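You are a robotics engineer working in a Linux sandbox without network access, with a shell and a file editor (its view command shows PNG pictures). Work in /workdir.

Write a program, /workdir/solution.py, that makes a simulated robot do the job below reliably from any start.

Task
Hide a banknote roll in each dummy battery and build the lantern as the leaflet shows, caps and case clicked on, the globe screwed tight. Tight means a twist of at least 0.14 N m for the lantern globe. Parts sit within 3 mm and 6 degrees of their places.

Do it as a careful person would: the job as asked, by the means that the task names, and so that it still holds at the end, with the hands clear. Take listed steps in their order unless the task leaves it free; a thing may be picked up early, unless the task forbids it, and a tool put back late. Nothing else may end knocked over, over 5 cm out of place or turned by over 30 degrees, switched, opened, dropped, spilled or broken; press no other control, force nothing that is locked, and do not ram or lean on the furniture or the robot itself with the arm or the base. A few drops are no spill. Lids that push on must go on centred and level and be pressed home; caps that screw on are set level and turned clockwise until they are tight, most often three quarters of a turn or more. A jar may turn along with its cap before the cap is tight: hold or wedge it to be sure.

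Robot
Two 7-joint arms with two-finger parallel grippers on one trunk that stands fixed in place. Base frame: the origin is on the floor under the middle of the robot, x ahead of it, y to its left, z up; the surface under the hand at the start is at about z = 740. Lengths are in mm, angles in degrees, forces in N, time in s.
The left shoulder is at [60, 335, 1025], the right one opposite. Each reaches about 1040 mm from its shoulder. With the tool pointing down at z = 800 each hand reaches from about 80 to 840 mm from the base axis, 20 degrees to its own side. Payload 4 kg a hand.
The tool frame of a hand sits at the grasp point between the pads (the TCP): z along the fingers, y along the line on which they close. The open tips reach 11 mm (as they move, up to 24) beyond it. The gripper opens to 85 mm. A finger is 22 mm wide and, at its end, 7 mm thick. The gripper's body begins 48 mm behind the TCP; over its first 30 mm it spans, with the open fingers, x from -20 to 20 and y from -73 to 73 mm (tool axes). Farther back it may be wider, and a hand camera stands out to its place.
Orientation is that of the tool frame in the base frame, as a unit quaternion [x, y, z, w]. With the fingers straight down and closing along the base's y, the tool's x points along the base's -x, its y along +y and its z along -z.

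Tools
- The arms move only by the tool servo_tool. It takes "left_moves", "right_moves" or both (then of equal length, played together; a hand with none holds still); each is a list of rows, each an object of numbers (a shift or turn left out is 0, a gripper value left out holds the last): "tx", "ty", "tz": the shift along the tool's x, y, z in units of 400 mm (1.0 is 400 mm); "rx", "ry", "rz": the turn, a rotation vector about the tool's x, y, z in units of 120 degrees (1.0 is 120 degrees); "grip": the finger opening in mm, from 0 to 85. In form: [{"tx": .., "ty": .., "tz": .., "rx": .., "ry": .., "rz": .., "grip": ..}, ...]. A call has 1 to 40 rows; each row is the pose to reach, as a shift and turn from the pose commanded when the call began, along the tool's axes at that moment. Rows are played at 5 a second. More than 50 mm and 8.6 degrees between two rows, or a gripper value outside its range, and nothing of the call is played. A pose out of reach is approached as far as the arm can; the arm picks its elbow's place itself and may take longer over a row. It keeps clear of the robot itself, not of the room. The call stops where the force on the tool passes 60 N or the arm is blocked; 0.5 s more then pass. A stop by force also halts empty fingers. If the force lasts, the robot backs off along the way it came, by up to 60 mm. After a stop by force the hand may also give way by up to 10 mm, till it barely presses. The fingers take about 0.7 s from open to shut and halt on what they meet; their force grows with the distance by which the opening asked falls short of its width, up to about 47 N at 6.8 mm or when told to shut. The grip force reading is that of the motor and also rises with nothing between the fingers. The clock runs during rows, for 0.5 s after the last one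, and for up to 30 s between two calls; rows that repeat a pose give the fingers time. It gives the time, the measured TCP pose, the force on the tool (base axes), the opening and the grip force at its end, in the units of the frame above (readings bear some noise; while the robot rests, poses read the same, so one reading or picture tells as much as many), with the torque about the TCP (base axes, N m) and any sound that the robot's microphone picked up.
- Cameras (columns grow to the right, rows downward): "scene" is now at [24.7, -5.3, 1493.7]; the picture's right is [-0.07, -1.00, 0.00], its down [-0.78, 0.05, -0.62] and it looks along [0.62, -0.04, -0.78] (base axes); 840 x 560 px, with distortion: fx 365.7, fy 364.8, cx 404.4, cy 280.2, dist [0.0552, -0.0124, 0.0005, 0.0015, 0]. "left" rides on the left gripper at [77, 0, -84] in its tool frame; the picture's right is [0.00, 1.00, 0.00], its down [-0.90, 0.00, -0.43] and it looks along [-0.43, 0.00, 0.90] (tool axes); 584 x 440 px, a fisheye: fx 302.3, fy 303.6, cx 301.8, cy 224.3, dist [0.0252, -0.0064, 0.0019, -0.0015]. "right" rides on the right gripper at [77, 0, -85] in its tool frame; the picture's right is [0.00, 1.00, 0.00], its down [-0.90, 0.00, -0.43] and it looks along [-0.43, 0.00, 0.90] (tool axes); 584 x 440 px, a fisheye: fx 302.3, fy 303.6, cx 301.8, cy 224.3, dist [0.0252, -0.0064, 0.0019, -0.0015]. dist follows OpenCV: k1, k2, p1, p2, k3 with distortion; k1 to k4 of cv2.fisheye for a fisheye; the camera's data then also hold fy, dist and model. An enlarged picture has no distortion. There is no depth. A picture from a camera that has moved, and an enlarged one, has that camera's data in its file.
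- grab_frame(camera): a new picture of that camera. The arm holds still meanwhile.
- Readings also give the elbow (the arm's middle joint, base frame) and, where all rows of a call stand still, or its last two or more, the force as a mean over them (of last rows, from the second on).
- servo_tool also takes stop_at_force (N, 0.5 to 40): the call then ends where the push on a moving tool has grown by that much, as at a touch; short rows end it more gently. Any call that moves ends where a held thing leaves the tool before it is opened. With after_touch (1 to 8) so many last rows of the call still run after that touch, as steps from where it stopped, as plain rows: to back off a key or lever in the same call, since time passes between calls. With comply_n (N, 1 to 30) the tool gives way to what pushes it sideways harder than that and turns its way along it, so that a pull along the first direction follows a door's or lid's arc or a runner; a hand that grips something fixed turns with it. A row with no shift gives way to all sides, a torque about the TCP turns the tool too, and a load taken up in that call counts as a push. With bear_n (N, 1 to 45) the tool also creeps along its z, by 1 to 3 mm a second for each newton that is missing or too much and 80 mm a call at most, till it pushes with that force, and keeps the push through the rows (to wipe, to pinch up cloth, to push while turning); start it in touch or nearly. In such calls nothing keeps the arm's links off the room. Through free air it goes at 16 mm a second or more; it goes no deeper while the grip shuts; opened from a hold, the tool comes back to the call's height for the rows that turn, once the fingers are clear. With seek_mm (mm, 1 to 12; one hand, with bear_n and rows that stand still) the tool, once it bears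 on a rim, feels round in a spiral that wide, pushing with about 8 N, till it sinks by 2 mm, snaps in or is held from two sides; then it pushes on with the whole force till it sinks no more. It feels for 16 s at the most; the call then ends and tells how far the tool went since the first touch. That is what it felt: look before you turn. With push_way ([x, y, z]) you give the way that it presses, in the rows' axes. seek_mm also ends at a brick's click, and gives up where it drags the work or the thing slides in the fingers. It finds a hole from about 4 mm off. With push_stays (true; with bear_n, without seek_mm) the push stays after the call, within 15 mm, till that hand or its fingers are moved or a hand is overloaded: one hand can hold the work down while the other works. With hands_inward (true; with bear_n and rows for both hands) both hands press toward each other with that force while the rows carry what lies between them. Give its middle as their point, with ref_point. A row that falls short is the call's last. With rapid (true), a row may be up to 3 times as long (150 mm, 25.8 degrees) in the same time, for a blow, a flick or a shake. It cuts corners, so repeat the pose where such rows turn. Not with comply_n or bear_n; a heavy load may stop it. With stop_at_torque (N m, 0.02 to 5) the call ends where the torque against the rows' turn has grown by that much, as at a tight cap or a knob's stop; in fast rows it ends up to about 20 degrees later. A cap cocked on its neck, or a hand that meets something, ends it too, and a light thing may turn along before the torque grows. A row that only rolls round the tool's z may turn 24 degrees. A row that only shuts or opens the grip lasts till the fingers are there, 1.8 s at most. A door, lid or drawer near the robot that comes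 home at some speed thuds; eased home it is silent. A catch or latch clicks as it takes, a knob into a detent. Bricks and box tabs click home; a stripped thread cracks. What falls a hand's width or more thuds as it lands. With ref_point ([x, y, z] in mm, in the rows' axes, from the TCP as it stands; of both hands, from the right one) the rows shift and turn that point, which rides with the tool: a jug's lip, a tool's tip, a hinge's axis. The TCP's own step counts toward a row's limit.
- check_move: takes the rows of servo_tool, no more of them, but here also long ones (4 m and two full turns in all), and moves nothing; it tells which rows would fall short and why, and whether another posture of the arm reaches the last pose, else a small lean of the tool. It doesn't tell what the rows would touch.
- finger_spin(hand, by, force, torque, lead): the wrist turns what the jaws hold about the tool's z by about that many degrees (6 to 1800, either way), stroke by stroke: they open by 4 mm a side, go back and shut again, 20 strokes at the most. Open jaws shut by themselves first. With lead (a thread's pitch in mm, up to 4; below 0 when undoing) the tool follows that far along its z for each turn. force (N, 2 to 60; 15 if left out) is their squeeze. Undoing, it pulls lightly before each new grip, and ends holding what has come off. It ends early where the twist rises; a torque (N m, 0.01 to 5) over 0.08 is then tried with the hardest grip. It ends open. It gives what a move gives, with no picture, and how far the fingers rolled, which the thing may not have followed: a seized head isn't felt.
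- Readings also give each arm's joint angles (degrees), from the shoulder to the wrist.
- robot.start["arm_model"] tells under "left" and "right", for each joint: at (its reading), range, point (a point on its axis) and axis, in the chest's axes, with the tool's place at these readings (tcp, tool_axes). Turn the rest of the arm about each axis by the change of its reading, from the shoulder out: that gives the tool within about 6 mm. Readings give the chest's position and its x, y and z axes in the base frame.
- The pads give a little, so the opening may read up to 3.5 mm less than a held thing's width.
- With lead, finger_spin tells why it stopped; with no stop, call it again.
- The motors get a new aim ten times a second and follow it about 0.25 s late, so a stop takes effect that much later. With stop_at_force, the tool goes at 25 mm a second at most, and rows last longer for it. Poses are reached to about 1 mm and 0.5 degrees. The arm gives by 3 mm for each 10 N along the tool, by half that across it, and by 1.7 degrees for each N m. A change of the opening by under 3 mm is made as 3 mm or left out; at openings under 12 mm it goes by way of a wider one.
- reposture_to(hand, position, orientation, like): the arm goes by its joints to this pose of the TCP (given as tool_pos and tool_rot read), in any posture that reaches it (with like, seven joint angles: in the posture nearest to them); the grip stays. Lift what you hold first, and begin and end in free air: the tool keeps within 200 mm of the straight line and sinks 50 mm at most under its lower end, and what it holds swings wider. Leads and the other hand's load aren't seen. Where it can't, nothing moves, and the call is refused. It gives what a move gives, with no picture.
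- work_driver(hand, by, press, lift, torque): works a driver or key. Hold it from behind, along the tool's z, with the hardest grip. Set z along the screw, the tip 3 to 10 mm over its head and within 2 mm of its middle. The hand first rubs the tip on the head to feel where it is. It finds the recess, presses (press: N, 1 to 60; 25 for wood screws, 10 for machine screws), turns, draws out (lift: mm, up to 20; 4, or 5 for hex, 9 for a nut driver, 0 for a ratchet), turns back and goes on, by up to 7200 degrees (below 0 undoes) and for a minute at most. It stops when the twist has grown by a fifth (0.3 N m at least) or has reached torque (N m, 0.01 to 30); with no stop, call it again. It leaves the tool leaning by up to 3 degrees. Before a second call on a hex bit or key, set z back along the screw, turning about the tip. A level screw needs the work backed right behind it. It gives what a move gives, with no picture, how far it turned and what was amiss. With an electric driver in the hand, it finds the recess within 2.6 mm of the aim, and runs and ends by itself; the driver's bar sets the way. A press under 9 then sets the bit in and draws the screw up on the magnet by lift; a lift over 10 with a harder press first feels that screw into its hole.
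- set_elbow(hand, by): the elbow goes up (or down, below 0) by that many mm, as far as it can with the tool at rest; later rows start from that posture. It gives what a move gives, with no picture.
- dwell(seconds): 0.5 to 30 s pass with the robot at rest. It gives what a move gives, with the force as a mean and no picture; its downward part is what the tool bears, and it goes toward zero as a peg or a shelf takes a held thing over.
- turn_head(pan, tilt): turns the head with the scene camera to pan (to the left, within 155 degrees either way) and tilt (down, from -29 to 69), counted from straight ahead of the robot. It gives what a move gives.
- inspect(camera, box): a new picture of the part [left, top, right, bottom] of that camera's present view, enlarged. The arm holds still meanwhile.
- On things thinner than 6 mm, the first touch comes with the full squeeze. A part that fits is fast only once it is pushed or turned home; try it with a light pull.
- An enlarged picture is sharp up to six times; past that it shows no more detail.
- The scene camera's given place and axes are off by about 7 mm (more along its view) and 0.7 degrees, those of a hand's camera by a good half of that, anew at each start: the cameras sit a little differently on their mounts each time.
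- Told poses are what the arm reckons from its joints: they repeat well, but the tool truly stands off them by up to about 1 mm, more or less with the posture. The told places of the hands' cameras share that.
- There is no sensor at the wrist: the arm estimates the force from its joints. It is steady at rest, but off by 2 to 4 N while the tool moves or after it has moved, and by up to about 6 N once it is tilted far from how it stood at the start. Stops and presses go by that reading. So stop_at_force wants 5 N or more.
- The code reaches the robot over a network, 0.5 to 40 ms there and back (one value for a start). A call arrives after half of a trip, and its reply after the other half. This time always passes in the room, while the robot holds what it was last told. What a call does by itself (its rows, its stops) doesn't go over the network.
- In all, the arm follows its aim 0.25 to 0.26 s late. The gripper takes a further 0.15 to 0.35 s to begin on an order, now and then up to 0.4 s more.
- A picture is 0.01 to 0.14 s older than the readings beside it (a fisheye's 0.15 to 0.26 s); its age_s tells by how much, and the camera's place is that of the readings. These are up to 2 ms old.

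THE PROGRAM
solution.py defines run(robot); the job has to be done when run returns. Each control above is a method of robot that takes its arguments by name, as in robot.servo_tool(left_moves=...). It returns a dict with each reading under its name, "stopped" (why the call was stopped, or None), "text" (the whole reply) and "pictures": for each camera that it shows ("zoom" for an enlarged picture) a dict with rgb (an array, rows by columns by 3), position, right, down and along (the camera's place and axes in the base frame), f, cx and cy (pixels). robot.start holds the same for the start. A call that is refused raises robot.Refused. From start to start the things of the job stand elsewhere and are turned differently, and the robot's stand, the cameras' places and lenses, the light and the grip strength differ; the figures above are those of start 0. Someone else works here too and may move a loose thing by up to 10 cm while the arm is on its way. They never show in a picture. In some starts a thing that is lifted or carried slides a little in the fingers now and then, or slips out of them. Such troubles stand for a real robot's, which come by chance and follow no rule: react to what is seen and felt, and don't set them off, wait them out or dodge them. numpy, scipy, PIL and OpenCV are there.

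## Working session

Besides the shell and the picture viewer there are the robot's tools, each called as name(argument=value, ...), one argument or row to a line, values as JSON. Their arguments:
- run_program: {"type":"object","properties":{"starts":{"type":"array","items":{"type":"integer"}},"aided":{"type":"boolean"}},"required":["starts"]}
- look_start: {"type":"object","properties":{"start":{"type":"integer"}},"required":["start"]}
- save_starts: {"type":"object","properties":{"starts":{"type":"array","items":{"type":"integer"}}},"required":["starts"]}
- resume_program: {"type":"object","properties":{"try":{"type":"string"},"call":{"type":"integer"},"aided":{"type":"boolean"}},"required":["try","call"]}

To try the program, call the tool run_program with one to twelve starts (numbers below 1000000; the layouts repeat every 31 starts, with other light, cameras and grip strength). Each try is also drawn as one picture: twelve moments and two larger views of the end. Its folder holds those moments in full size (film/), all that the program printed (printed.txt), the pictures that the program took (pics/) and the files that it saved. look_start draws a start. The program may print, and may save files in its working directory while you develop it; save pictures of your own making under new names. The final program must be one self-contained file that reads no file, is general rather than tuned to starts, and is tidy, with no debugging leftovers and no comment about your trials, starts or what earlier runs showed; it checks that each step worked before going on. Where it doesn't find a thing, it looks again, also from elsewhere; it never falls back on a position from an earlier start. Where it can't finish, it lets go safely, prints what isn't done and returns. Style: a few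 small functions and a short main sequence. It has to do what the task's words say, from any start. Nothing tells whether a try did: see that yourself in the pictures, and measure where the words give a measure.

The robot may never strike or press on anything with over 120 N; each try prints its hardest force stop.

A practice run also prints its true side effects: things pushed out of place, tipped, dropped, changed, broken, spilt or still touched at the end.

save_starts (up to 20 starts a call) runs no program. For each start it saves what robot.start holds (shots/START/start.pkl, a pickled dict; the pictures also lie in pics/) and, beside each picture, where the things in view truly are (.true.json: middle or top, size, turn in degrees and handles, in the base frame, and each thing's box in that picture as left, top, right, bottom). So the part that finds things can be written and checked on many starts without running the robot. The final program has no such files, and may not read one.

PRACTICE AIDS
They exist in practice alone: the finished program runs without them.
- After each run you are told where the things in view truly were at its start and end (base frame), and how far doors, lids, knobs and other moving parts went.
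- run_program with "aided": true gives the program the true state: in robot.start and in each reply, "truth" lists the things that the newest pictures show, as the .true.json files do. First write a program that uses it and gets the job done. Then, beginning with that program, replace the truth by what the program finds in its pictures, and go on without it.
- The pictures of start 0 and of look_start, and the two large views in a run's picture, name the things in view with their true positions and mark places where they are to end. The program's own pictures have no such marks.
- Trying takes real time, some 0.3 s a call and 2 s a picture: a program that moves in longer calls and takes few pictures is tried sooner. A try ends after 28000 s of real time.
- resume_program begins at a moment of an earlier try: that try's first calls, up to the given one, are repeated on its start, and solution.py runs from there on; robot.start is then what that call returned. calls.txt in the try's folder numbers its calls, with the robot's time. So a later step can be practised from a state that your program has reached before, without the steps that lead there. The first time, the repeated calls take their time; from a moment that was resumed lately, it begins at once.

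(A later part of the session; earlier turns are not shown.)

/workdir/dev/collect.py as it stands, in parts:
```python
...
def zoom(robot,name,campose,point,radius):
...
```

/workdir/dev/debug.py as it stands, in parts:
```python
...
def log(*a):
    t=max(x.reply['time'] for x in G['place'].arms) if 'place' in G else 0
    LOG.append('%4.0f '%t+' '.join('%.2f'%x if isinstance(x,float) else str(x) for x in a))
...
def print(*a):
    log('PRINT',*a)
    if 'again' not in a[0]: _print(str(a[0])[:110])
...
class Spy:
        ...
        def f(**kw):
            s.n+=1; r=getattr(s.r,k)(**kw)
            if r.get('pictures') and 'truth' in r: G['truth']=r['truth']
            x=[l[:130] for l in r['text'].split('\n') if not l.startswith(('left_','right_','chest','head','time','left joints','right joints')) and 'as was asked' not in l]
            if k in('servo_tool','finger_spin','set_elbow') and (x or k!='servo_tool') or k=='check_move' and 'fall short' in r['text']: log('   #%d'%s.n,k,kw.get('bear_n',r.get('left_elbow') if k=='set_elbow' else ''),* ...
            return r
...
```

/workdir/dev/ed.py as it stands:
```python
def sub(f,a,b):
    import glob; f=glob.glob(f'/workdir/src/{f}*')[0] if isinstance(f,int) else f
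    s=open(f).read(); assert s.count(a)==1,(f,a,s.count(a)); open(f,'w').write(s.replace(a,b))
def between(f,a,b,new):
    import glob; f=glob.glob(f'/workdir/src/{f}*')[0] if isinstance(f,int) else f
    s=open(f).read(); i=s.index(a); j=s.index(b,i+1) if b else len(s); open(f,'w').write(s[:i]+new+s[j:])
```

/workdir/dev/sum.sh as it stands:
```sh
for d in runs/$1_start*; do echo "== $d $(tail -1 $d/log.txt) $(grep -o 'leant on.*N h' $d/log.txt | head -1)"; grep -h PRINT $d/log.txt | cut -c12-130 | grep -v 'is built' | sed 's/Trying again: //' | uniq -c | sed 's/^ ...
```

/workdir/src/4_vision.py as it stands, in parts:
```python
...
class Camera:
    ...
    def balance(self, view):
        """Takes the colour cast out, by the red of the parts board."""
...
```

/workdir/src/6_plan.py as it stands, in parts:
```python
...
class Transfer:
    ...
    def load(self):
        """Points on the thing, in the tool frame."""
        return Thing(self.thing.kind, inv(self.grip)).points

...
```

run_program(
  starts=[41,42,44,45,46,47,48,49,50,63,72,81],
  aided=true,
)

```text
start 41: the program ran to its end; ended at 1088 s after 645 calls; force stops 0; side effects: none; picture: runs/037_start41/film.png
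truly, at the start (base frame, mm): dummy battery middle [692.0, -127.0, 777.0], turned -26.0 degrees; pink banknote roll middle [704.0, -72.0, 780.0], turned -25.0 degrees; dummy battery middle [677.0, 11.0, 777.0], turned -44.0 degrees; pink banknote roll middle [583.0, -8.0, 780.0], turned -164.0 degrees; battery cap middle [493.0, -171.0, 759.0], turned -40.0 degrees; battery cap middle [675.0, 149.0, 759.0], turned 91.0 degrees; lantern case middle [632.0, -259.0, 771.0], turned -18.0 degrees; lantern globe middle [519.0, 14.0, 776.0], turned 151.0 degrees; lantern foot middle [608.0, -100.0, 765.0], turned -90.0 degrees; red parts board middle [598.0, -100.0, 748.0], turned -90.0 degrees
truly, at the end (base frame, mm): dummy battery middle [607.0, -119.0, 789.0], turned -13.0 degrees; dummy battery middle [608.0, -80.0, 789.0], turned -47.0 degrees; pink banknote roll middle [608.0, -80.0, 795.0], turned -171.0 degrees; battery cap middle [607.0, -119.0, 823.0], turned -50.0 degrees; battery cap middle [608.0, -80.0, 823.0], turned 76.0 degrees; lantern case middle [608.0, -100.0, 818.0], turned 90.0 degrees; lantern globe middle [608.0, -100.0, 884.0], turned 91.0 degrees
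The lantern is built.

start 42: the program ran to its end; ended at 917 s after 558 calls; force stops 0; side effects: none; picture: runs/037_start42/film.png
truly, at the start (base frame, mm): dummy battery middle [686.0, 37.0, 777.0], turned -13.0 degrees; pink banknote roll middle [556.0, 217.0, 780.0], turned -1.0 degrees; dummy battery middle [683.0, -22.0, 777.0], turned 75.0 degrees; pink banknote roll middle [690.0, 203.0, 780.0], turned 142.0 degrees; battery cap middle [484.0, 27.0, 759.0], turned -79.0 degrees; battery cap middle [477.0, 292.0, 755.0], turned 25.0 degrees; lantern case middle [656.0, -188.0, 771.0], turned 85.0 degrees; lantern globe middle [507.0, -97.0, 776.0], turned -4.0 degrees; lantern foot middle [608.0, 0.0, 765.0], turned -90.0 degrees; red parts board middle [598.0, 0.0, 748.0], turned -90.0 degrees
truly, at the end (base frame, mm): dummy battery middle [608.0, 20.0, 789.0], turned -21.0 degrees; pink banknote roll middle [609.0, -19.0, 795.0], turned -1.0 degrees; dummy battery middle [608.0, -19.0, 789.0], turned 64.0 degrees; pink banknote roll middle [608.0, 20.0, 795.0], turned 137.0 degrees; battery cap middle [608.0, 20.0, 823.0], turned -71.0 degrees; battery cap middle [608.0, -19.0, 823.0], turned 140.0 degrees; lantern case middle [608.0, 0.0, 818.0], turned -90.0 degrees; lantern globe middle [608.0, 0.0, 884.0], turned 91.0 degrees
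The lantern is built.

start 44: the program ran to its end; ended at 907 s after 547 calls; force stops 0; side effects: none; picture: runs/037_start44/film.png
truly, at the start (base frame, mm): dummy battery middle [678.0, -141.0, 777.0], turned -139.0 degrees; pink banknote roll middle [715.0, 98.0, 780.0], turned -91.0 degrees; dummy battery middle [588.0, 165.0, 777.0], turned -146.0 degrees; pink banknote roll middle [718.0, 1.0, 780.0], turned -113.0 degrees; battery cap middle [477.0, 233.0, 759.0], turned -33.0 degrees; battery cap middle [593.0, 248.0, 759.0], turned -99.0 degrees; lantern case middle [587.0, -193.0, 771.0], turned -121.0 degrees; lantern globe middle [514.0, 62.0, 776.0], turned 11.0 degrees; lantern foot middle [608.0, 0.0, 765.0], turned -90.0 degrees; red parts board middle [598.0, 0.0, 748.0], turned -90.0 degrees
truly, at the end (base frame, mm): dummy battery middle [608.0, -20.0, 789.0], turned -128.0 degrees; pink banknote roll middle [608.0, -19.0, 795.0], turned -92.0 degrees; dummy battery middle [608.0, 19.0, 789.0], turned -153.0 degrees; battery cap middle [608.0, -20.0, 823.0], turned -48.0 degrees; battery cap middle [608.0, 19.0, 823.0], turned -79.0 degrees; lantern case middle [608.0, 0.0, 818.0], turned -90.0 degrees; lantern globe middle [608.0, 0.0, 884.0], turned -91.0 degrees
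The lantern is built.

start 45: the program ran to its end; ended at 903 s after 529 calls; force stops 0; side effects: none; picture: runs/037_start45/film.png
truly, at the start (base frame, mm): dummy battery middle [680.0, 183.0, 777.0], turned -77.0 degrees; pink banknote roll middle [735.0, 80.0, 780.0], turned -25.0 degrees; dummy battery middle [718.0, 250.0, 777.0], turned -90.0 degrees; pink banknote roll middle [643.0, 250.0, 780.0], turned -90.0 degrees; battery cap middle [568.0, -50.0, 759.0], turned -122.0 degrees; battery cap middle [541.0, 273.0, 759.0], turned 77.0 degrees; lantern case middle [684.0, -77.0, 771.0], turned -61.0 degrees; lantern globe middle [604.0, -210.0, 776.0], turned -2.0 degrees; lantern foot middle [658.0, 50.0, 765.0], turned -90.0 degrees; red parts board middle [648.0, 50.0, 748.0], turned -90.0 degrees
truly, at the end (base frame, mm): dummy battery middle [658.0, 70.0, 789.0], turned -91.0 degrees; pink banknote roll middle [657.0, 70.0, 795.0], turned -43.0 degrees; dummy battery middle [658.0, 31.0, 789.0], turned -137.0 degrees; pink banknote roll middle [658.0, 31.0, 795.0], turned -95.0 degrees; battery cap middle [658.0, 31.0, 823.0], turned -133.0 degrees; battery cap middle [658.0, 70.0, 823.0], turned 62.0 degrees; lantern case middle [658.0, 50.0, 818.0], turned -90.0 degrees; lantern globe middle [658.0, 50.0, 884.0], turned 91.0 degrees
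The lantern is built.

start 46: the program ran to its end; ended at 902 s after 542 calls; force stops 0; side effects: none; picture: runs/037_start46/film.png
truly, at the start (base frame, mm): dummy battery middle [632.0, -198.0, 777.0], turned -3.0 degrees; pink banknote roll middle [758.0, -129.0, 780.0], turned 13.0 degrees; dummy battery middle [603.0, 40.0, 777.0], turned 84.0 degrees; pink banknote roll middle [672.0, 94.0, 780.0], turned -63.0 degrees; battery cap middle [529.0, 33.0, 759.0], turned 28.0 degrees; battery cap middle [614.0, 154.0, 759.0], turned 60.0 degrees; lantern case middle [744.0, -223.0, 771.0], turned 33.0 degrees; lantern globe middle [659.0, -354.0, 776.0], turned -66.0 degrees; lantern foot middle [658.0, -100.0, 765.0], turned -90.0 degrees; red parts board middle [648.0, -100.0, 748.0], turned -90.0 degrees
truly, at the end (base frame, mm): dummy battery middle [658.0, -120.0, 789.0], turned -6.0 degrees; dummy battery middle [658.0, -81.0, 789.0], turned 99.0 degrees; pink banknote roll middle [658.0, -81.0, 795.0], turned -64.0 degrees; battery cap middle [658.0, -81.0, 823.0], turned 16.0 degrees; battery cap middle [658.0, -120.0, 823.0], turned 43.0 degrees; lantern case middle [658.0, -100.0, 818.0], turned -91.0 degrees; lantern globe middle [658.0, -100.0, 884.0], turned -92.0 degrees
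The lantern is built.

start 47: the program ran to its end; ended at 912 s after 537 calls; force stops 0; side effects: none; picture: runs/037_start47/film.png
truly, at the start (base frame, mm): dummy battery middle [668.0, 125.0, 777.0], turned -90.0 degrees; pink banknote roll middle [681.0, 66.0, 780.0], turned 91.0 degrees; dummy battery middle [692.0, -25.0, 777.0], turned 49.0 degrees; pink banknote roll middle [622.0, 187.0, 780.0], turned 28.0 degrees; battery cap middle [480.0, 106.0, 759.0], turned -57.0 degrees; battery cap middle [486.0, -12.0, 759.0], turned 50.0 degrees; lantern case middle [631.0, -147.0, 771.0], turned -34.0 degrees; lantern globe middle [455.0, -163.0, 772.0], turned -130.0 degrees; lantern foot middle [608.0, 0.0, 765.0], turned -90.0 degrees; red parts board middle [598.0, 0.0, 748.0], turned -90.0 degrees; lantern leaflet middle [863.0, -8.0, 873.0], turned -94.0 degrees
truly, at the end (base frame, mm): dummy battery middle [608.0, 19.0, 789.0], turned -97.0 degrees; pink banknote roll middle [608.0, 19.0, 795.0], turned 87.0 degrees; dummy battery middle [609.0, -19.0, 789.0], turned 41.0 degrees; pink banknote roll middle [609.0, -20.0, 795.0], turned 25.0 degrees; battery cap middle [608.0, 19.0, 823.0], turned -70.0 degrees; battery cap middle [609.0, -19.0, 823.0], turned 41.0 degrees; lantern case middle [608.0, 0.0, 818.0], turned -90.0 degrees; lantern globe middle [608.0, 0.0, 884.0], turned -88.0 degrees
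The lantern is built.

start 48: the program ran to its end; ended at 377 s after 318 calls; force stops 0; side effects: none; picture: runs/037_start48/film.png
truly, at the start (base frame, mm): dummy battery middle [609.0, -141.0, 777.0], turned 170.0 degrees; pink banknote roll middle [614.0, 45.0, 780.0], turned -122.0 degrees; dummy battery middle [711.0, 93.0, 777.0], turned 125.0 degrees; pink banknote roll middle [765.0, 128.0, 780.0], turned 146.0 degrees; battery cap middle [635.0, 194.0, 759.0], turned -154.0 degrees; battery cap middle [542.0, -14.0, 759.0], turned 156.0 degrees; lantern case middle [733.0, -177.0, 771.0], turned 26.0 degrees; lantern globe middle [556.0, -231.0, 776.0], turned -173.0 degrees; lantern foot middle [658.0, -50.0, 765.0], turned -90.0 degrees; red parts board middle [648.0, -50.0, 748.0], turned -90.0 degrees
truly, at the end (base frame, mm): dummy battery middle [609.0, -141.0, 777.0], turned 170.0 degrees; pink banknote roll middle [614.0, 45.0, 780.0], turned -122.0 degrees; dummy battery middle [711.0, 93.0, 777.0], turned 125.0 degrees; pink banknote roll middle [765.0, 128.0, 780.0], turned 146.0 degrees; battery cap middle [635.0, 194.0, 759.0], turned -154.0 degrees; battery cap middle [542.0, -14.0, 759.0], turned 156.0 degrees; lantern case middle [733.0, -177.0, 771.0], turned 26.0 degrees; lantern globe middle [556.0, -231.0, 776.0], turned -173.0 degrees; lantern foot middle [658.0, -50.0, 765.0], turned -90.0 degrees; red parts board middle [648.0, -50.0, 748.0], turned -90.0 degrees; lantern leaflet middle [907.0, -116.0, 873.0], turned -93.0 degrees
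Stopped: the parts board is not in sight. Not fitted: battery, banknote roll, cap, case, globe.

start 49: the program ran to its end; ended at 985 s after 583 calls; force stops 0; side effects: none; picture: runs/037_start49/film.png
truly, at the start (base frame, mm): dummy battery middle [689.0, 102.0, 777.0], turned 77.0 degrees; pink banknote roll middle [609.0, -84.0, 780.0], turned -88.0 degrees; dummy battery middle [710.0, 185.0, 777.0], turned 151.0 degrees; pink banknote roll middle [641.0, 185.0, 780.0], turned 116.0 degrees; battery cap middle [483.0, -103.0, 759.0], turned -6.0 degrees; battery cap middle [522.0, 91.0, 759.0], turned 73.0 degrees; lantern case middle [666.0, -198.0, 771.0], turned -49.0 degrees; lantern globe middle [544.0, -256.0, 776.0], turned 18.0 degrees; lantern foot middle [608.0, 0.0, 765.0], turned -90.0 degrees; red parts board middle [598.0, 0.0, 748.0], turned -90.0 degrees
truly, at the end (base frame, mm): dummy battery middle [608.0, 20.0, 789.0], turned 75.0 degrees; pink banknote roll middle [608.0, -18.0, 795.0], turned -83.0 degrees; dummy battery middle [608.0, -18.0, 789.0], turned 76.0 degrees; pink banknote roll middle [608.0, 20.0, 795.0], turned 118.0 degrees; battery cap middle [608.0, -18.0, 823.0], turned -13.0 degrees; battery cap middle [608.0, 20.0, 823.0], turned 66.0 degrees; lantern case middle [608.0, 1.0, 818.0], turned -91.0 degrees; lantern globe middle [608.0, 1.0, 884.0], turned 89.0 degrees
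The lantern is built.

start 50: the program ran to its end; ended at 940 s after 559 calls; force stops 0; side effects: none; picture: runs/037_start50/film.png
truly, at the start (base frame, mm): dummy battery middle [695.0, 157.0, 777.0], turned -10.0 degrees; pink banknote roll middle [595.0, -120.0, 780.0], turned -7.0 degrees; dummy battery middle [703.0, 235.0, 777.0], turned -40.0 degrees; pink banknote roll middle [552.0, 239.0, 780.0], turned -149.0 degrees; battery cap middle [617.0, 342.0, 755.0], turned -69.0 degrees; battery cap middle [457.0, 36.0, 756.0], turned 96.0 degrees; lantern case middle [674.0, -94.0, 771.0], turned 18.0 degrees; lantern globe middle [550.0, -51.0, 776.0], turned -10.0 degrees; lantern foot middle [608.0, 50.0, 765.0], turned -90.0 degrees; red parts board middle [598.0, 50.0, 748.0], turned -90.0 degrees
truly, at the end (base frame, mm): dummy battery middle [608.0, 69.0, 789.0], turned -4.0 degrees; pink banknote roll middle [608.0, 30.0, 795.0], turned -13.0 degrees; dummy battery middle [608.0, 30.0, 789.0], turned -44.0 degrees; pink banknote roll middle [608.0, 69.0, 795.0], turned -153.0 degrees; battery cap middle [608.0, 69.0, 823.0], turned 142.0 degrees; battery cap middle [608.0, 30.0, 823.0], turned 151.0 degrees; lantern case middle [608.0, 49.0, 818.0], turned 90.0 degrees; lantern globe middle [608.0, 50.0, 884.0], turned 89.0 degrees
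The lantern is built.

start 63: the program ran to its end; ended at 1002 s after 600 calls; force stops 0; side effects: none; picture: runs/037_start63/film.png
truly, at the start (base frame, mm): dummy battery middle [732.0, 126.0, 777.0], turned -143.0 degrees; pink banknote roll middle [631.0, -174.0, 780.0], turned 41.0 degrees; dummy battery middle [624.0, 44.0, 777.0], turned -106.0 degrees; pink banknote roll middle [753.0, -83.0, 780.0], turned -134.0 degrees; battery cap middle [546.0, 215.0, 759.0], turned -29.0 degrees; battery cap middle [718.0, 241.0, 756.0], turned -87.0 degrees; lantern case middle [717.0, -174.0, 771.0], turned 73.0 degrees; lantern globe middle [523.0, -33.0, 775.0], turned 145.0 degrees; lantern foot middle [658.0, -50.0, 765.0], turned -90.0 degrees; red parts board middle [648.0, -50.0, 748.0], turned -90.0 degrees
truly, at the end (base frame, mm): dummy battery middle [658.0, -70.0, 789.0], turned -151.0 degrees; pink banknote roll middle [657.0, -32.0, 795.0], turned 37.0 degrees; dummy battery middle [658.0, -31.0, 789.0], turned -118.0 degrees; pink banknote roll middle [658.0, -70.0, 795.0], turned -135.0 degrees; battery cap middle [658.0, -31.0, 823.0], turned -47.0 degrees; battery cap middle [658.0, -70.0, 823.0], turned 144.0 degrees; lantern case middle [658.0, -50.0, 818.0], turned -90.0 degrees; lantern globe middle [658.0, -50.0, 884.0], turned -89.0 degrees
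The lantern is built.

start 72: the program ran to its end; ended at 872 s after 512 calls; force stops 0; side effects: none; picture: runs/037_start72/film.png
truly, at the start (base frame, mm): dummy battery middle [692.0, -127.0, 777.0], turned -26.0 degrees; pink banknote roll middle [704.0, -72.0, 780.0], turned -25.0 degrees; dummy battery middle [677.0, 11.0, 777.0], turned -44.0 degrees; pink banknote roll middle [583.0, -8.0, 780.0], turned -164.0 degrees; battery cap middle [493.0, -171.0, 759.0], turned -40.0 degrees; battery cap middle [675.0, 149.0, 759.0], turned 91.0 degrees; lantern case middle [632.0, -259.0, 771.0], turned -18.0 degrees; lantern globe middle [519.0, 14.0, 776.0], turned 151.0 degrees; lantern foot middle [608.0, -100.0, 765.0], turned -90.0 degrees; red parts board middle [598.0, -100.0, 748.0], turned -90.0 degrees; lantern leaflet middle [856.0, 3.0, 873.0], turned -93.0 degrees
truly, at the end (base frame, mm): dummy battery middle [608.0, -120.0, 789.0], turned -17.0 degrees; pink banknote roll middle [608.0, -119.0, 795.0], turned -27.0 degrees; dummy battery middle [607.0, -81.0, 789.0], turned -52.0 degrees; pink banknote roll middle [606.0, -81.0, 795.0], turned -167.0 degrees; battery cap middle [608.0, -120.0, 823.0], turned -52.0 degrees; battery cap middle [607.0, -81.0, 823.0], turned 79.0 degrees; lantern case middle [608.0, -100.0, 818.0], turned 90.0 degrees; lantern globe middle [608.0, -100.0, 884.0], turned -88.0 degrees
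The lantern is built.

start 81: the program ran to its end; ended at 908 s after 533 calls; force stops 0; side effects: none; picture: runs/037_start81/film.png
truly, at the start (base frame, mm): dummy battery middle [695.0, 157.0, 777.0], turned -10.0 degrees; pink banknote roll middle [595.0, -120.0, 780.0], turned -7.0 degrees; dummy battery middle [703.0, 235.0, 777.0], turned -40.0 degrees; pink banknote roll middle [552.0, 239.0, 780.0], turned -149.0 degrees; battery cap middle [617.0, 343.0, 755.0], turned -69.0 degrees; battery cap middle [457.0, 36.0, 756.0], turned 96.0 degrees; lantern case middle [674.0, -94.0, 771.0], turned 18.0 degrees; lantern globe middle [550.0, -51.0, 776.0], turned -10.0 degrees; lantern foot middle [608.0, 50.0, 765.0], turned -90.0 degrees; red parts board middle [598.0, 50.0, 748.0], turned -90.0 degrees; lantern leaflet middle [849.0, 61.0, 873.0], turned -89.0 degrees
truly, at the end (base frame, mm): dummy battery middle [607.0, 69.0, 789.0], turned -19.0 degrees; pink banknote roll middle [608.0, 29.0, 795.0], turned -9.0 degrees; dummy battery middle [608.0, 30.0, 789.0], turned -51.0 degrees; pink banknote roll middle [607.0, 69.0, 795.0], turned -153.0 degrees; battery cap middle [607.0, 69.0, 823.0], turned -64.0 degrees; battery cap middle [608.0, 30.0, 823.0], turned 134.0 degrees; lantern case middle [608.0, 50.0, 818.0], turned 90.0 degrees; lantern globe middle [608.0, 50.0, 884.0], turned 90.0 degrees
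The lantern is built.
```

```bash
cd /workdir && sh dev/sum.sh '03[67]' | paste - - | cut -c9-300
```

```text
036_start40  923 cpu 107.82 	1 a part has slipped out of the fingers. 
036_start66  884 cpu 96.20 	
037_start41 1088 cpu 144.59 	1 the case has moved. 2 a part has slipped out of the fingers. 
037_start42  917 cpu 108.51 	
037_start44  907 cpu 111.28 	
037_start45  903 cpu 109.34 	
037_start46  902 cpu 112.43 	
037_start47  912 cpu 120.92 	
037_start48  376 cpu 33.29 	4 the parts board is not in sight. 1 Stopped: the parts board is not in sight. Not fitted: battery, banknote roll, cap, case, globe. 
037_start49  985 cpu 123.76 	2 the globe does not go down. 
037_start50  940 cpu 115.86 	1 the cap has moved. 
037_start63 1002 cpu 127.31 	1 a part has slipped out of the fingers. 
037_start72  872 cpu 110.52 	
037_start81  908 cpu 105.98 	
```

```bash
cd /workdir && head -3 runs/037_start48/log.txt; ls runs/037_start48/pics | grep png | head -16 | tr '\n' ' '; grep -B1 "not go down" runs/037_start49/log.txt | grep lower; python3 - <<'E'
import cv2,glob,numpy as np
F=sorted(glob.glob('/workdir/runs/037_start48/pics/*.png'))
ims=[cv2.resize(cv2.imread(F[i]),(260,200)) for i in (5,6,12)]
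cv2.imwrite('/workdir/pics/m.png',np.hstack(ims))
E
```

```text
  57 cal 6 [ 2.5 -3.8 -2.2] [ 0.2 -0.3  0.4] [658.2 -49.  756. ] -0.35
  65    #55 set_elbow [184.9, 328.8, 1426.9] left hand out of reach, approached as far as the arm can: row 1
  78 PRINT Trying again: the parts board is not in sight.
000_left.png 000_right.png 000_scene.png 001_left.png 002_right.png 010_scene.png 011_zoom.png 012_zoom.png 013_zoom.png 028_zoom.png 029_zoom.png 036_zoom.png 042_zoom.png 048_zoom.png 053_zoom.png 059_zoom.png  750   lower [0.1 0.4 9.5] [-0.9, -4.1, 6.3] 56.00
 811   lower [0.1 0.6 5.8] [1.4, -1.8, 5.9] 56.00
```

View /workdir/pics/m.png

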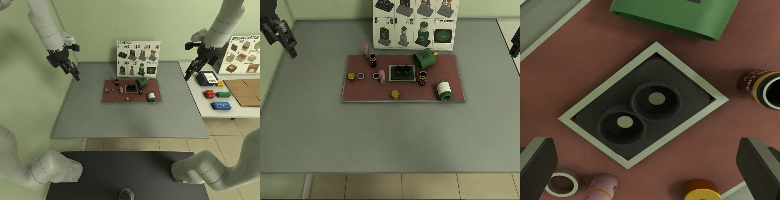

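```bash
cd /workdir && cat > dev/tb.py <<'E'
import cv2,glob,numpy as np,json
np.set_printoptions(precision=2,suppress=True,linewidth=170)
O=[]
for d in sorted(glob.glob('/workdir/runs/0[23][0356789]*')):
    F=sorted(glob.glob(d+'/pics/*zoom.png'),key=lambda f:int(f.split('/')[-1].split('_')[0]))
    if len(F)<12 or d.split('/')[-1]<'025': continue
    for i in 0,3,10:
        c=cv2.imread(F[i])[...,::-1].reshape(-1,3)+4.; t=np.log(c/c[:,1:2])
        k=t[:,0]>np.percentile(t[:,0],97)-.2
        O.append((d[-10:],i,*np.median(t[k],0)[[0,2]],np.median(c[k,1]),k.mean()))
A=np.array([o[1:] for o in O]); print(len(A)); print(np.percentile(A,[0,5,50,95,100],axis=0))
print([(o[0],np.round(o[1:],2).tolist()) for o in O if o[4]<45])
E
python3 dev/tb.py; python3 - <<'E'
import cv2,glob,numpy as np
F=sorted(glob.glob('/workdir/runs/037_start48/pics/*zoom.png'))
cv2.imwrite('/workdir/pics/m.png',np.hstack([cv2.resize(cv2.imread(f),(300,230)) for f in (F[10],'/workdir/runs/037_start48/pics/000_right.png')]))
E
```

```text
165
[[ 0.    0.14 -0.28 50.    0.07]
 [ 0.    0.37 -0.24 55.    0.08]
 [ 3.    0.4  -0.19 70.    0.54]
 [10.    0.45 -0.16 85.8   0.63]
 [10.    0.48 -0.06 96.    0.73]]
[]
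```

View /workdir/pics/m.png

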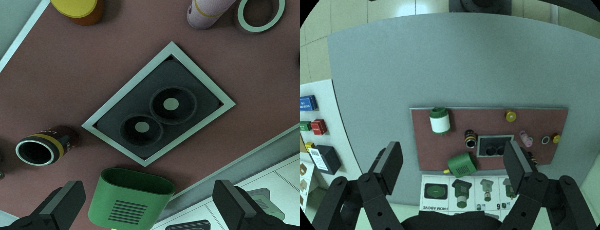

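```bash
cd /workdir && python3 - <<'E'
exec(open('dev/ed.py').read())
between(4,'    def balance(','','''    def balance(self, view):
        """Evens out colour cast and exposure by the parts board, which is the reddest large thing in view."""
        colours = cv2.blur(view.image[..., :3], (7, 7)).reshape(-1, 3) + 4
        tints = np.log(colours / colours[:, 1:2])
        board = np.abs(tints[:, 0] - np.percentile(tints[:, 0], 96)) < 0.15
        level = np.median(colours[board, 1])
        self.gains *= np.exp([0.42, 0, -0.05] - np.median(tints[board], axis=0)) * np.clip(level, 58, 82) / level
''')
E
```

```text
(no output)
```

save_starts(
  starts=[48,94,95,96,97,98,99,100,101,102,103,104,105,106,107,108,109,110,111,112],
)

```text
shots/48: start.pkl, pics/000_scene.true.json, pics/000_right.true.json, pics/000_left.true.json
shots/94: start.pkl, pics/000_scene.true.json, pics/000_right.true.json, pics/000_left.true.json
shots/95: start.pkl, pics/000_scene.true.json, pics/000_right.true.json, pics/000_left.true.json
shots/96: start.pkl, pics/000_scene.true.json, pics/000_right.true.json, pics/000_left.true.json
shots/97: start.pkl, pics/000_scene.true.json, pics/000_right.true.json, pics/000_left.true.json
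shots/98: start.pkl, pics/000_scene.true.json, pics/000_right.true.json, pics/000_left.true.json
shots/99: start.pkl, pics/000_scene.true.json, pics/000_right.true.json, pics/000_left.true.json
shots/100: start.pkl, pics/000_scene.true.json, pics/000_right.true.json, pics/000_left.true.json
shots/101: start.pkl, pics/000_scene.true.json, pics/000_right.true.json, pics/000_left.true.json
shots/102: start.pkl, pics/000_scene.true.json, pics/000_right.true.json, pics/000_left.true.json
shots/103: start.pkl, pics/000_scene.true.json, pics/000_right.true.json, pics/000_left.true.json
shots/104: start.pkl, pics/000_scene.true.json, pics/000_right.true.json, pics/000_left.true.json
shots/105: start.pkl, pics/000_scene.true.json, pics/000_right.true.json, pics/000_left.true.json
shots/106: start.pkl, pics/000_scene.true.json, pics/000_right.true.json, pics/000_left.true.json
shots/107: start.pkl, pics/000_scene.true.json, pics/000_right.true.json, pics/000_left.true.json
shots/108: start.pkl, pics/000_scene.true.json, pics/000_right.true.json, pics/000_left.true.json
shots/109: start.pkl, pics/000_scene.true.json, pics/000_right.true.json, pics/000_left.true.json
shots/110: start.pkl, pics/000_scene.true.json, pics/000_right.true.json, pics/000_left.true.json
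shots/111: start.pkl, pics/000_scene.true.json, pics/000_right.true.json, pics/000_left.true.json
shots/112: start.pkl, pics/000_scene.true.json, pics/000_right.true.json, pics/000_left.true.json
```

save_starts(
  starts=[124,125,126,127,128,129,130,131,132,133,134,135,136,137,138,139,140,141,142,143],
)

```text
shots/124: start.pkl, pics/000_scene.true.json, pics/000_right.true.json, pics/000_left.true.json
shots/125: start.pkl, pics/000_scene.true.json, pics/000_right.true.json, pics/000_left.true.json
shots/126: start.pkl, pics/000_scene.true.json, pics/000_right.true.json, pics/000_left.true.json
shots/127: start.pkl, pics/000_scene.true.json, pics/000_right.true.json, pics/000_left.true.json
shots/128: start.pkl, pics/000_scene.true.json, pics/000_right.true.json, pics/000_left.true.json
shots/129: start.pkl, pics/000_scene.true.json, pics/000_right.true.json, pics/000_left.true.json
shots/130: start.pkl, pics/000_scene.true.json, pics/000_right.true.json, pics/000_left.true.json
shots/131: start.pkl, pics/000_scene.true.json, pics/000_right.true.json, pics/000_left.true.json
shots/132: start.pkl, pics/000_scene.true.json, pics/000_right.true.json, pics/000_left.true.json
shots/133: start.pkl, pics/000_scene.true.json, pics/000_right.true.json, pics/000_left.true.json
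shots/134: start.pkl, pics/000_scene.true.json, pics/000_right.true.json, pics/000_left.true.json
shots/135: start.pkl, pics/000_scene.true.json, pics/000_right.true.json, pics/000_left.true.json
shots/136: start.pkl, pics/000_scene.true.json, pics/000_right.true.json, pics/000_left.true.json
shots/137: start.pkl, pics/000_scene.true.json, pics/000_right.true.json, pics/000_left.true.json
shots/138: start.pkl, pics/000_scene.true.json, pics/000_right.true.json, pics/000_left.true.json
shots/139: start.pkl, pics/000_scene.true.json, pics/000_right.true.json, pics/000_left.true.json
shots/140: start.pkl, pics/000_scene.true.json, pics/000_right.true.json, pics/000_left.true.json
shots/141: start.pkl, pics/000_scene.true.json, pics/000_right.true.json, pics/000_left.true.json
shots/142: start.pkl, pics/000_scene.true.json, pics/000_right.true.json, pics/000_left.true.json
shots/143: start.pkl, pics/000_scene.true.json, pics/000_right.true.json, pics/000_left.true.json
```

save_starts(
  starts=[155,156,157,158,159,160,161,162,163,164,165,166,167,168,169,170,171,172,173,174],
)

```text
shots/155: start.pkl, pics/000_scene.true.json, pics/000_right.true.json, pics/000_left.true.json
shots/156: start.pkl, pics/000_scene.true.json, pics/000_right.true.json, pics/000_left.true.json
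shots/157: start.pkl, pics/000_scene.true.json, pics/000_right.true.json, pics/000_left.true.json
shots/158: start.pkl, pics/000_scene.true.json, pics/000_right.true.json, pics/000_left.true.json
shots/159: start.pkl, pics/000_scene.true.json, pics/000_right.true.json, pics/000_left.true.json
shots/160: start.pkl, pics/000_scene.true.json, pics/000_right.true.json, pics/000_left.true.json
shots/161: start.pkl, pics/000_scene.true.json, pics/000_right.true.json, pics/000_left.true.json
shots/162: start.pkl, pics/000_scene.true.json, pics/000_right.true.json, pics/000_left.true.json
shots/163: start.pkl, pics/000_scene.true.json, pics/000_right.true.json, pics/000_left.true.json
shots/164: start.pkl, pics/000_scene.true.json, pics/000_right.true.json, pics/000_left.true.json
shots/165: start.pkl, pics/000_scene.true.json, pics/000_right.true.json, pics/000_left.true.json
shots/166: start.pkl, pics/000_scene.true.json, pics/000_right.true.json, pics/000_left.true.json
shots/167: start.pkl, pics/000_scene.true.json, pics/000_right.true.json, pics/000_left.true.json
shots/168: start.pkl, pics/000_scene.true.json, pics/000_right.true.json, pics/000_left.true.json
shots/169: start.pkl, pics/000_scene.true.json, pics/000_right.true.json, pics/000_left.true.json
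shots/170: start.pkl, pics/000_scene.true.json, pics/000_right.true.json, pics/000_left.true.json
shots/171: start.pkl, pics/000_scene.true.json, pics/000_right.true.json, pics/000_left.true.json
shots/172: start.pkl, pics/000_scene.true.json, pics/000_right.true.json, pics/000_left.true.json
shots/173: start.pkl, pics/000_scene.true.json, pics/000_right.true.json, pics/000_left.true.json
shots/174: start.pkl, pics/000_scene.true.json, pics/000_right.true.json, pics/000_left.true.json
```

```bash
cd /workdir && cat > dev/cams.py <<'E'
import pickle,glob,numpy as np,cv2
np.set_printoptions(precision=2,suppress=True,linewidth=170)
N=[];A=[]
for f in sorted(glob.glob('/workdir/shots/*/start.pkl'),key=lambda f:int(f.split('/')[-2])):
    s=pickle.load(open(f,'rb'))
    for k,p in s['pictures'].items():
        im=p['rgb'].astype(np.float32); h,w=im.shape[:2]; im=im[h//5:h*3//4,w//4:w*3//4]
        b=cv2.blur(im,(7,7))+4; t=np.median(np.log(b/b[...,1:2]).reshape(-1,3),0); g=im[...,1]; L=np.median(g)
        noise=np.median(np.abs(g-cv2.blur(g,(5,5))))/L*100
        e=lambda s:np.percentile(np.hypot(*np.gradient(cv2.GaussianBlur(g,(0,0),s))),99.5)
        N.append(f.split('/')[-2]+k[0]); A.append([t[0],t[2],L,noise,e(.5)/e(2)])
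A=np.array(A); print(len(A)); print(np.percentile(A,[5,50,95],axis=0))
for j,n in enumerate(['red','blue','level','noise','sharp']):
    o=np.argsort(A[:,j]); print(n,' '.join('%s:%.2f'%(N[i],A[i,j]) for i in o[:5]),'...',' '.join('%s:%.2f'%(N[i],A[i,j]) for i in o[-5:]))
E
python3 dev/cams.py
```

```text
300
[[ -0.09  -0.21  83.     0.52   1.75]
 [ -0.05  -0.17 115.     1.02   2.26]
 [  0.    -0.13 139.     1.76   2.78]]
red 48r:-0.29 172r:-0.13 102l:-0.12 97s:-0.12 101l:-0.11 ... 104l:0.14 135l:0.15 139l:0.20 67l:0.24 128r:0.24
blue 139l:-0.33 161l:-0.26 141s:-0.24 104l:-0.24 142l:-0.24 ... 78r:-0.11 66r:-0.11 69l:-0.10 70s:-0.10 48r:-0.02
level 142l:63.00 67l:65.00 104l:65.00 167l:70.00 103l:71.00 ... 166r:147.00 7l:147.00 138r:147.00 107r:147.00 1r:148.00
noise 100l:0.39 96l:0.42 138r:0.44 173l:0.45 7l:0.46 ... 75l:2.02 3r:2.05 161s:2.08 159r:2.20 139l:2.33
sharp 167r:1.53 11r:1.58 139r:1.58 10r:1.59 134r:1.63 ... 77l:2.91 65s:2.92 0l:2.93 1l:2.96 69l:3.06
```

```bash
cd /workdir && cat src/*.py dev/debug.py > solution.py
```

```text
(no output)
```

run_program(
  starts=[48,139,128,167,161,159,142,172],
  aided=true,
)

```text
start 48: the program ran to its end; ended at 969 s after 585 calls; force stops 0; side effects: none; picture: runs/041_start48/film.png
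truly, at the start (base frame, mm): dummy battery middle [609.0, -141.0, 777.0], turned 170.0 degrees; pink banknote roll middle [614.0, 45.0, 780.0], turned -122.0 degrees; dummy battery middle [711.0, 93.0, 777.0], turned 125.0 degrees; pink banknote roll middle [765.0, 128.0, 780.0], turned 146.0 degrees; battery cap middle [635.0, 194.0, 759.0], turned -154.0 degrees; battery cap middle [542.0, -14.0, 759.0], turned 156.0 degrees; lantern case middle [733.0, -177.0, 771.0], turned 26.0 degrees; lantern globe middle [556.0, -231.0, 776.0], turned -173.0 degrees; lantern foot middle [658.0, -50.0, 765.0], turned -90.0 degrees; red parts board middle [648.0, -50.0, 748.0], turned -90.0 degrees
truly, at the end (base frame, mm): dummy battery middle [658.0, -70.0, 789.0], turned -178.0 degrees; pink banknote roll middle [659.0, -31.0, 795.0], turned -129.0 degrees; dummy battery middle [658.0, -31.0, 789.0], turned 110.0 degrees; pink banknote roll middle [658.0, -70.0, 795.0], turned 117.0 degrees; battery cap middle [658.0, -70.0, 823.0], turned -142.0 degrees; battery cap middle [658.0, -31.0, 823.0], turned 147.0 degrees; lantern case middle [658.0, -50.0, 818.0], turned -91.0 degrees; lantern globe middle [658.0, -50.0, 884.0], turned 90.0 degrees
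The lantern is built.

start 139: the program ran to its end; ended at 914 s after 545 calls; force stops 0; side effects: none; picture: runs/041_start139/film.png
truly, at the start (base frame, mm): dummy battery middle [632.0, -198.0, 777.0], turned -3.0 degrees; pink banknote roll middle [758.0, -129.0, 780.0], turned 13.0 degrees; dummy battery middle [603.0, 40.0, 777.0], turned 84.0 degrees; pink banknote roll middle [672.0, 94.0, 780.0], turned -63.0 degrees; battery cap middle [529.0, 33.0, 759.0], turned 28.0 degrees; battery cap middle [614.0, 154.0, 759.0], turned 60.0 degrees; lantern case middle [744.0, -223.0, 771.0], turned 33.0 degrees; lantern globe middle [659.0, -354.0, 776.0], turned -66.0 degrees; lantern foot middle [658.0, -100.0, 765.0], turned -90.0 degrees; red parts board middle [648.0, -100.0, 748.0], turned -90.0 degrees
truly, at the end (base frame, mm): dummy battery middle [658.0, -120.0, 789.0], turned -16.0 degrees; pink banknote roll middle [658.0, -120.0, 795.0], turned 4.0 degrees; dummy battery middle [658.0, -81.0, 789.0], turned 93.0 degrees; pink banknote roll middle [658.0, -81.0, 795.0], turned -65.0 degrees; battery cap middle [658.0, -81.0, 823.0], turned 21.0 degrees; battery cap middle [658.0, -120.0, 823.0], turned 43.0 degrees; lantern case middle [658.0, -100.0, 818.0], turned 90.0 degrees; lantern globe middle [658.0, -100.0, 884.0], turned -90.0 degrees
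The lantern is built.

start 128: the program ran to its end; ended at 1014 s after 631 calls; force stops 0; side effects: none; picture: runs/041_start128/film.png
truly, at the start (base frame, mm): dummy battery middle [669.0, 107.0, 777.0], turned -132.0 degrees; pink banknote roll middle [683.0, 56.0, 780.0], turned -168.0 degrees; dummy battery middle [677.0, 183.0, 777.0], turned -147.0 degrees; pink banknote roll middle [566.0, 143.0, 780.0], turned 39.0 degrees; battery cap middle [495.0, 229.0, 759.0], turned 40.0 degrees; battery cap middle [645.0, 279.0, 759.0], turned -143.0 degrees; lantern case middle [669.0, -129.0, 771.0], turned -23.0 degrees; lantern globe middle [328.0, -148.0, 768.0], turned 20.0 degrees; lantern foot middle [608.0, 0.0, 765.0], turned -90.0 degrees; red parts board middle [598.0, 0.0, 748.0], turned -90.0 degrees; lantern leaflet middle [878.0, 83.0, 873.0], turned -90.0 degrees
truly, at the end (base frame, mm): dummy battery middle [608.0, 20.0, 789.0], turned -137.0 degrees; pink banknote roll middle [608.0, 20.0, 795.0], turned -174.0 degrees; dummy battery middle [608.0, -19.0, 789.0], turned -161.0 degrees; pink banknote roll middle [608.0, -18.0, 795.0], turned 14.0 degrees; battery cap middle [608.0, 20.0, 823.0], turned 37.0 degrees; battery cap middle [608.0, -19.0, 823.0], turned -133.0 degrees; lantern case middle [608.0, 0.0, 818.0], turned 91.0 degrees; lantern globe middle [608.0, 0.0, 884.0], turned -88.0 degrees
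The lantern is built.

start 167: the program ran to its end; ended at 888 s after 535 calls; force stops 0; side effects: none; picture: runs/041_start167/film.png
truly, at the start (base frame, mm): dummy battery middle [711.0, 97.0, 777.0], turned -21.0 degrees; pink banknote roll middle [619.0, 203.0, 780.0], turned -99.0 degrees; dummy battery middle [696.0, 243.0, 777.0], turned 150.0 degrees; pink banknote roll middle [593.0, 250.0, 780.0], turned -90.0 degrees; battery cap middle [469.0, -37.0, 759.0], turned 105.0 degrees; battery cap middle [526.0, -67.0, 759.0], turned 175.0 degrees; lantern case middle [566.0, -137.0, 771.0], turned 124.0 degrees; lantern globe middle [486.0, 34.0, 776.0], turned 124.0 degrees; lantern foot middle [608.0, 50.0, 765.0], turned -90.0 degrees; red parts board middle [598.0, 50.0, 748.0], turned -90.0 degrees
truly, at the end (base frame, mm): dummy battery middle [609.0, 70.0, 789.0], turned -12.0 degrees; pink banknote roll middle [609.0, 69.0, 795.0], turned -101.0 degrees; dummy battery middle [609.0, 31.0, 789.0], turned 138.0 degrees; pink banknote roll middle [609.0, 32.0, 795.0], turned -93.0 degrees; battery cap middle [609.0, 70.0, 823.0], turned 102.0 degrees; battery cap middle [609.0, 31.0, 823.0], turned 167.0 degrees; lantern case middle [608.0, 51.0, 818.0], turned -90.0 degrees; lantern globe middle [608.0, 51.0, 884.0], turned 91.0 degrees
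The lantern is built.

start 161: the program ran to its end; ended at 922 s after 558 calls; force stops 0; side effects: none; picture: runs/041_start161/film.png
truly, at the start (base frame, mm): dummy battery middle [741.0, 68.0, 777.0], turned 59.0 degrees; pink banknote roll middle [760.0, -111.0, 780.0], turned -117.0 degrees; dummy battery middle [682.0, 53.0, 777.0], turned 148.0 degrees; pink banknote roll middle [666.0, 123.0, 780.0], turned -72.0 degrees; battery cap middle [648.0, 206.0, 759.0], turned 113.0 degrees; battery cap middle [509.0, 148.0, 756.0], turned -111.0 degrees; lantern case middle [638.0, -162.0, 771.0], turned 112.0 degrees; lantern globe middle [581.0, -284.0, 776.0], turned 8.0 degrees; lantern foot middle [658.0, -50.0, 765.0], turned -90.0 degrees; red parts board middle [648.0, -50.0, 748.0], turned -90.0 degrees
truly, at the end (base frame, mm): dummy battery middle [658.0, -70.0, 789.0], turned 38.0 degrees; pink banknote roll middle [658.0, -70.0, 795.0], turned -122.0 degrees; dummy battery middle [658.0, -30.0, 789.0], turned 140.0 degrees; pink banknote roll middle [658.0, -29.0, 795.0], turned -77.0 degrees; battery cap middle [658.0, -70.0, 823.0], turned 127.0 degrees; battery cap middle [658.0, -30.0, 823.0], turned -26.0 degrees; lantern case middle [658.0, -50.0, 818.0], turned -90.0 degrees; lantern globe middle [658.0, -50.0, 884.0], turned 91.0 degrees
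The lantern is built.

start 159: the program ran to its end; ended at 926 s after 572 calls; force stops 0; side effects: none; picture: runs/041_start159/film.png
truly, at the start (base frame, mm): dummy battery middle [669.0, 107.0, 777.0], turned -132.0 degrees; pink banknote roll middle [683.0, 56.0, 780.0], turned -168.0 degrees; dummy battery middle [677.0, 183.0, 777.0], turned -147.0 degrees; pink banknote roll middle [566.0, 143.0, 780.0], turned 39.0 degrees; battery cap middle [495.0, 229.0, 759.0], turned 40.0 degrees; battery cap middle [645.0, 279.0, 759.0], turned -143.0 degrees; lantern case middle [669.0, -129.0, 771.0], turned -23.0 degrees; lantern globe middle [328.0, -148.0, 768.0], turned 20.0 degrees; lantern foot middle [608.0, 0.0, 765.0], turned -90.0 degrees; red parts board middle [598.0, 0.0, 748.0], turned -90.0 degrees
truly, at the end (base frame, mm): dummy battery middle [608.0, 20.0, 789.0], turned -142.0 degrees; pink banknote roll middle [608.0, 19.0, 795.0], turned -177.0 degrees; dummy battery middle [608.0, -19.0, 789.0], turned -154.0 degrees; pink banknote roll middle [607.0, -19.0, 795.0], turned 26.0 degrees; battery cap middle [608.0, 20.0, 823.0], turned 39.0 degrees; battery cap middle [608.0, -19.0, 823.0], turned -133.0 degrees; lantern case middle [608.0, 0.0, 818.0], turned 89.0 degrees; lantern globe middle [608.0, 0.0, 884.0], turned -93.0 degrees
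The lantern is built.

start 142: the program ran to its end; ended at 937 s after 567 calls; force stops 0; side effects: none; picture: runs/041_start142/film.png
truly, at the start (base frame, mm): dummy battery middle [689.0, 102.0, 777.0], turned 77.0 degrees; pink banknote roll middle [609.0, -84.0, 780.0], turned -88.0 degrees; dummy battery middle [710.0, 185.0, 777.0], turned 151.0 degrees; pink banknote roll middle [641.0, 185.0, 780.0], turned 116.0 degrees; battery cap middle [483.0, -103.0, 759.0], turned -6.0 degrees; battery cap middle [522.0, 91.0, 759.0], turned 73.0 degrees; lantern case middle [666.0, -198.0, 771.0], turned -49.0 degrees; lantern globe middle [544.0, -256.0, 776.0], turned 18.0 degrees; lantern foot middle [608.0, 0.0, 765.0], turned -90.0 degrees; red parts board middle [598.0, 0.0, 748.0], turned -90.0 degrees; lantern leaflet middle [868.0, 17.0, 873.0], turned -88.0 degrees
truly, at the end (base frame, mm): dummy battery middle [607.0, 19.0, 789.0], turned 71.0 degrees; pink banknote roll middle [608.0, -19.0, 795.0], turned -83.0 degrees; dummy battery middle [608.0, -20.0, 789.0], turned 120.0 degrees; pink banknote roll middle [608.0, 19.0, 795.0], turned 138.0 degrees; battery cap middle [608.0, -20.0, 823.0], turned -19.0 degrees; battery cap middle [607.0, 19.0, 823.0], turned 92.0 degrees; lantern case middle [608.0, 0.0, 818.0], turned -88.0 degrees; lantern globe middle [608.0, 0.0, 884.0], turned 91.0 degrees
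The lantern is built.

start 172: the program ran to its end; ended at 1024 s after 624 calls; force stops 0; side effects: none; picture: runs/041_start172/film.png
truly, at the start (base frame, mm): dummy battery middle [609.0, -141.0, 777.0], turned 170.0 degrees; pink banknote roll middle [614.0, 45.0, 780.0], turned -122.0 degrees; dummy battery middle [711.0, 93.0, 777.0], turned 125.0 degrees; pink banknote roll middle [765.0, 128.0, 780.0], turned 146.0 degrees; battery cap middle [635.0, 194.0, 759.0], turned -154.0 degrees; battery cap middle [542.0, -14.0, 759.0], turned 156.0 degrees; lantern case middle [733.0, -177.0, 771.0], turned 26.0 degrees; lantern globe middle [556.0, -231.0, 776.0], turned -173.0 degrees; lantern foot middle [658.0, -50.0, 765.0], turned -90.0 degrees; red parts board middle [648.0, -50.0, 748.0], turned -90.0 degrees
truly, at the end (base frame, mm): dummy battery middle [658.0, -69.0, 789.0], turned 156.0 degrees; pink banknote roll middle [658.0, -30.0, 795.0], turned -140.0 degrees; dummy battery middle [658.0, -30.0, 789.0], turned 109.0 degrees; pink banknote roll middle [658.0, -70.0, 795.0], turned 108.0 degrees; battery cap middle [658.0, -69.0, 823.0], turned -137.0 degrees; battery cap middle [658.0, -30.0, 823.0], turned 145.0 degrees; lantern case middle [658.0, -50.0, 818.0], turned -91.0 degrees; lantern globe middle [658.0, -50.0, 884.0], turned 88.0 degrees
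The lantern is built.
```

```bash
cd /workdir && sh dev/sum.sh $(ls runs | tail -1 | cut -c1-3) | paste - - | cut -c9-300
```

```text
041_start128 1014 cpu 108.69 	1 a part has slipped out of the fingers. 1 the globe does not go down. 
041_start139  914 cpu 104.66 	1 no hand can grip the case. 
041_start142  937 cpu 100.14 	1 the globe does not go down. 
041_start159  926 cpu 103.99 	
041_start161  922 cpu 94.38 	
041_start167  888 cpu 95.87 	
041_start172 1024 cpu 118.41 	2 a part has slipped out of the fingers. 1 the globe does not go down. 
041_start48  969 cpu 105.54 	
```

```bash
cd /workdir && grep -B4 -A6 "no hand" runs/041_start139/log.txt | cut -c1-140; grep -h -B2 -A2 "not go down" runs/041*/log.txt | grep  "lower" | cut -c1-80; cp -r src src_041; grep -h "measure case" runs/0*_start{15,46}/log.txt | cut -c1-100;  grep -h -A1 "measure case" runs/0*_start{15,46}/log.txt | grep turn
```

```text
 548 spot #374 2 of 2 []
 566  measure case [ 706.3 -252.4  771.5] tilt 90 ERR [ 1.3 -0.4  0.5]/90 y38 h-53 agree 0.88
 566  plan none
 580  nudged [array([ 430.1,  299.7, 1119.8]), array([ 697.6, -257.5,  790.8])]
 580 PRINT Trying again: no hand can grip the case.
 588 spot #400 2 of 2 []
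 607  measure case [ 748.4 -225.6  771.5] tilt 90 ERR [1.4 1.4 0.5]/90 y33 h-57 agree 0.91
 607  plan right turn slant 90 yaw 303>330 [ 559.  -139.7  748. ] tilt 0
 632   lower [ 0.5  0.1 -0.2] [-2.7, 0.6, 5.7] 31.60
 641 spot #431 2 of 2 []
 659  measure case [ 560.7 -140.9  806. ] tilt 0 ERR [1.7 0.1 0. ]/0 y60 h150 agree 0.83
 831   lower [0.7 0.2 2.6] [-0.6, -0.9, 6.6] 56.10
 841   lower [0.8 0.9 2.3] [1.5, 1.8, 4.8] 56.10
 749   lower [-0.1  0.6 11. ] [-0.2, 0.1, 6.7] 56.00
 758   lower [ 0.1  0.4 11.2] [-0.8, -0.9, 5.7] 56.00
 851   lower [0.6 0.6 4.9] [-2.0, -2.2, 6.7] 56.80
 861   lower [0.4 0.9 5.1] [0.9, -0.9, 5.4] 56.80
 569  measure case [ 744.  -222.9  771.5] tilt 90 ERR [-0.   0.1  0.5]/90 y33 h-57 agree 0.91
 620  measure case [ 558.2 -141.2  806. ] tilt 0 ERR [ 0.2 -1.2  0. ]/0 y60 h150 agree 0.84
 583  measure case [ 742.9 -222.8  771.5] tilt 90 ERR [-1.1  0.2  0.5]/90 y33 h-57 agree 0.90
 635  measure case [ 558.4 -139.6  806. ] tilt 0 ERR [ 0.4 -0.6  0. ]/0 y180 h90 agree 0.88
 569  plan right turn slant 90 yaw 303>330 [ 557.5 -140.1  748. ] tilt 0
 583  plan right turn slant 90 yaw 123>270 [ 558.  -139.7  748. ] tilt 0
```

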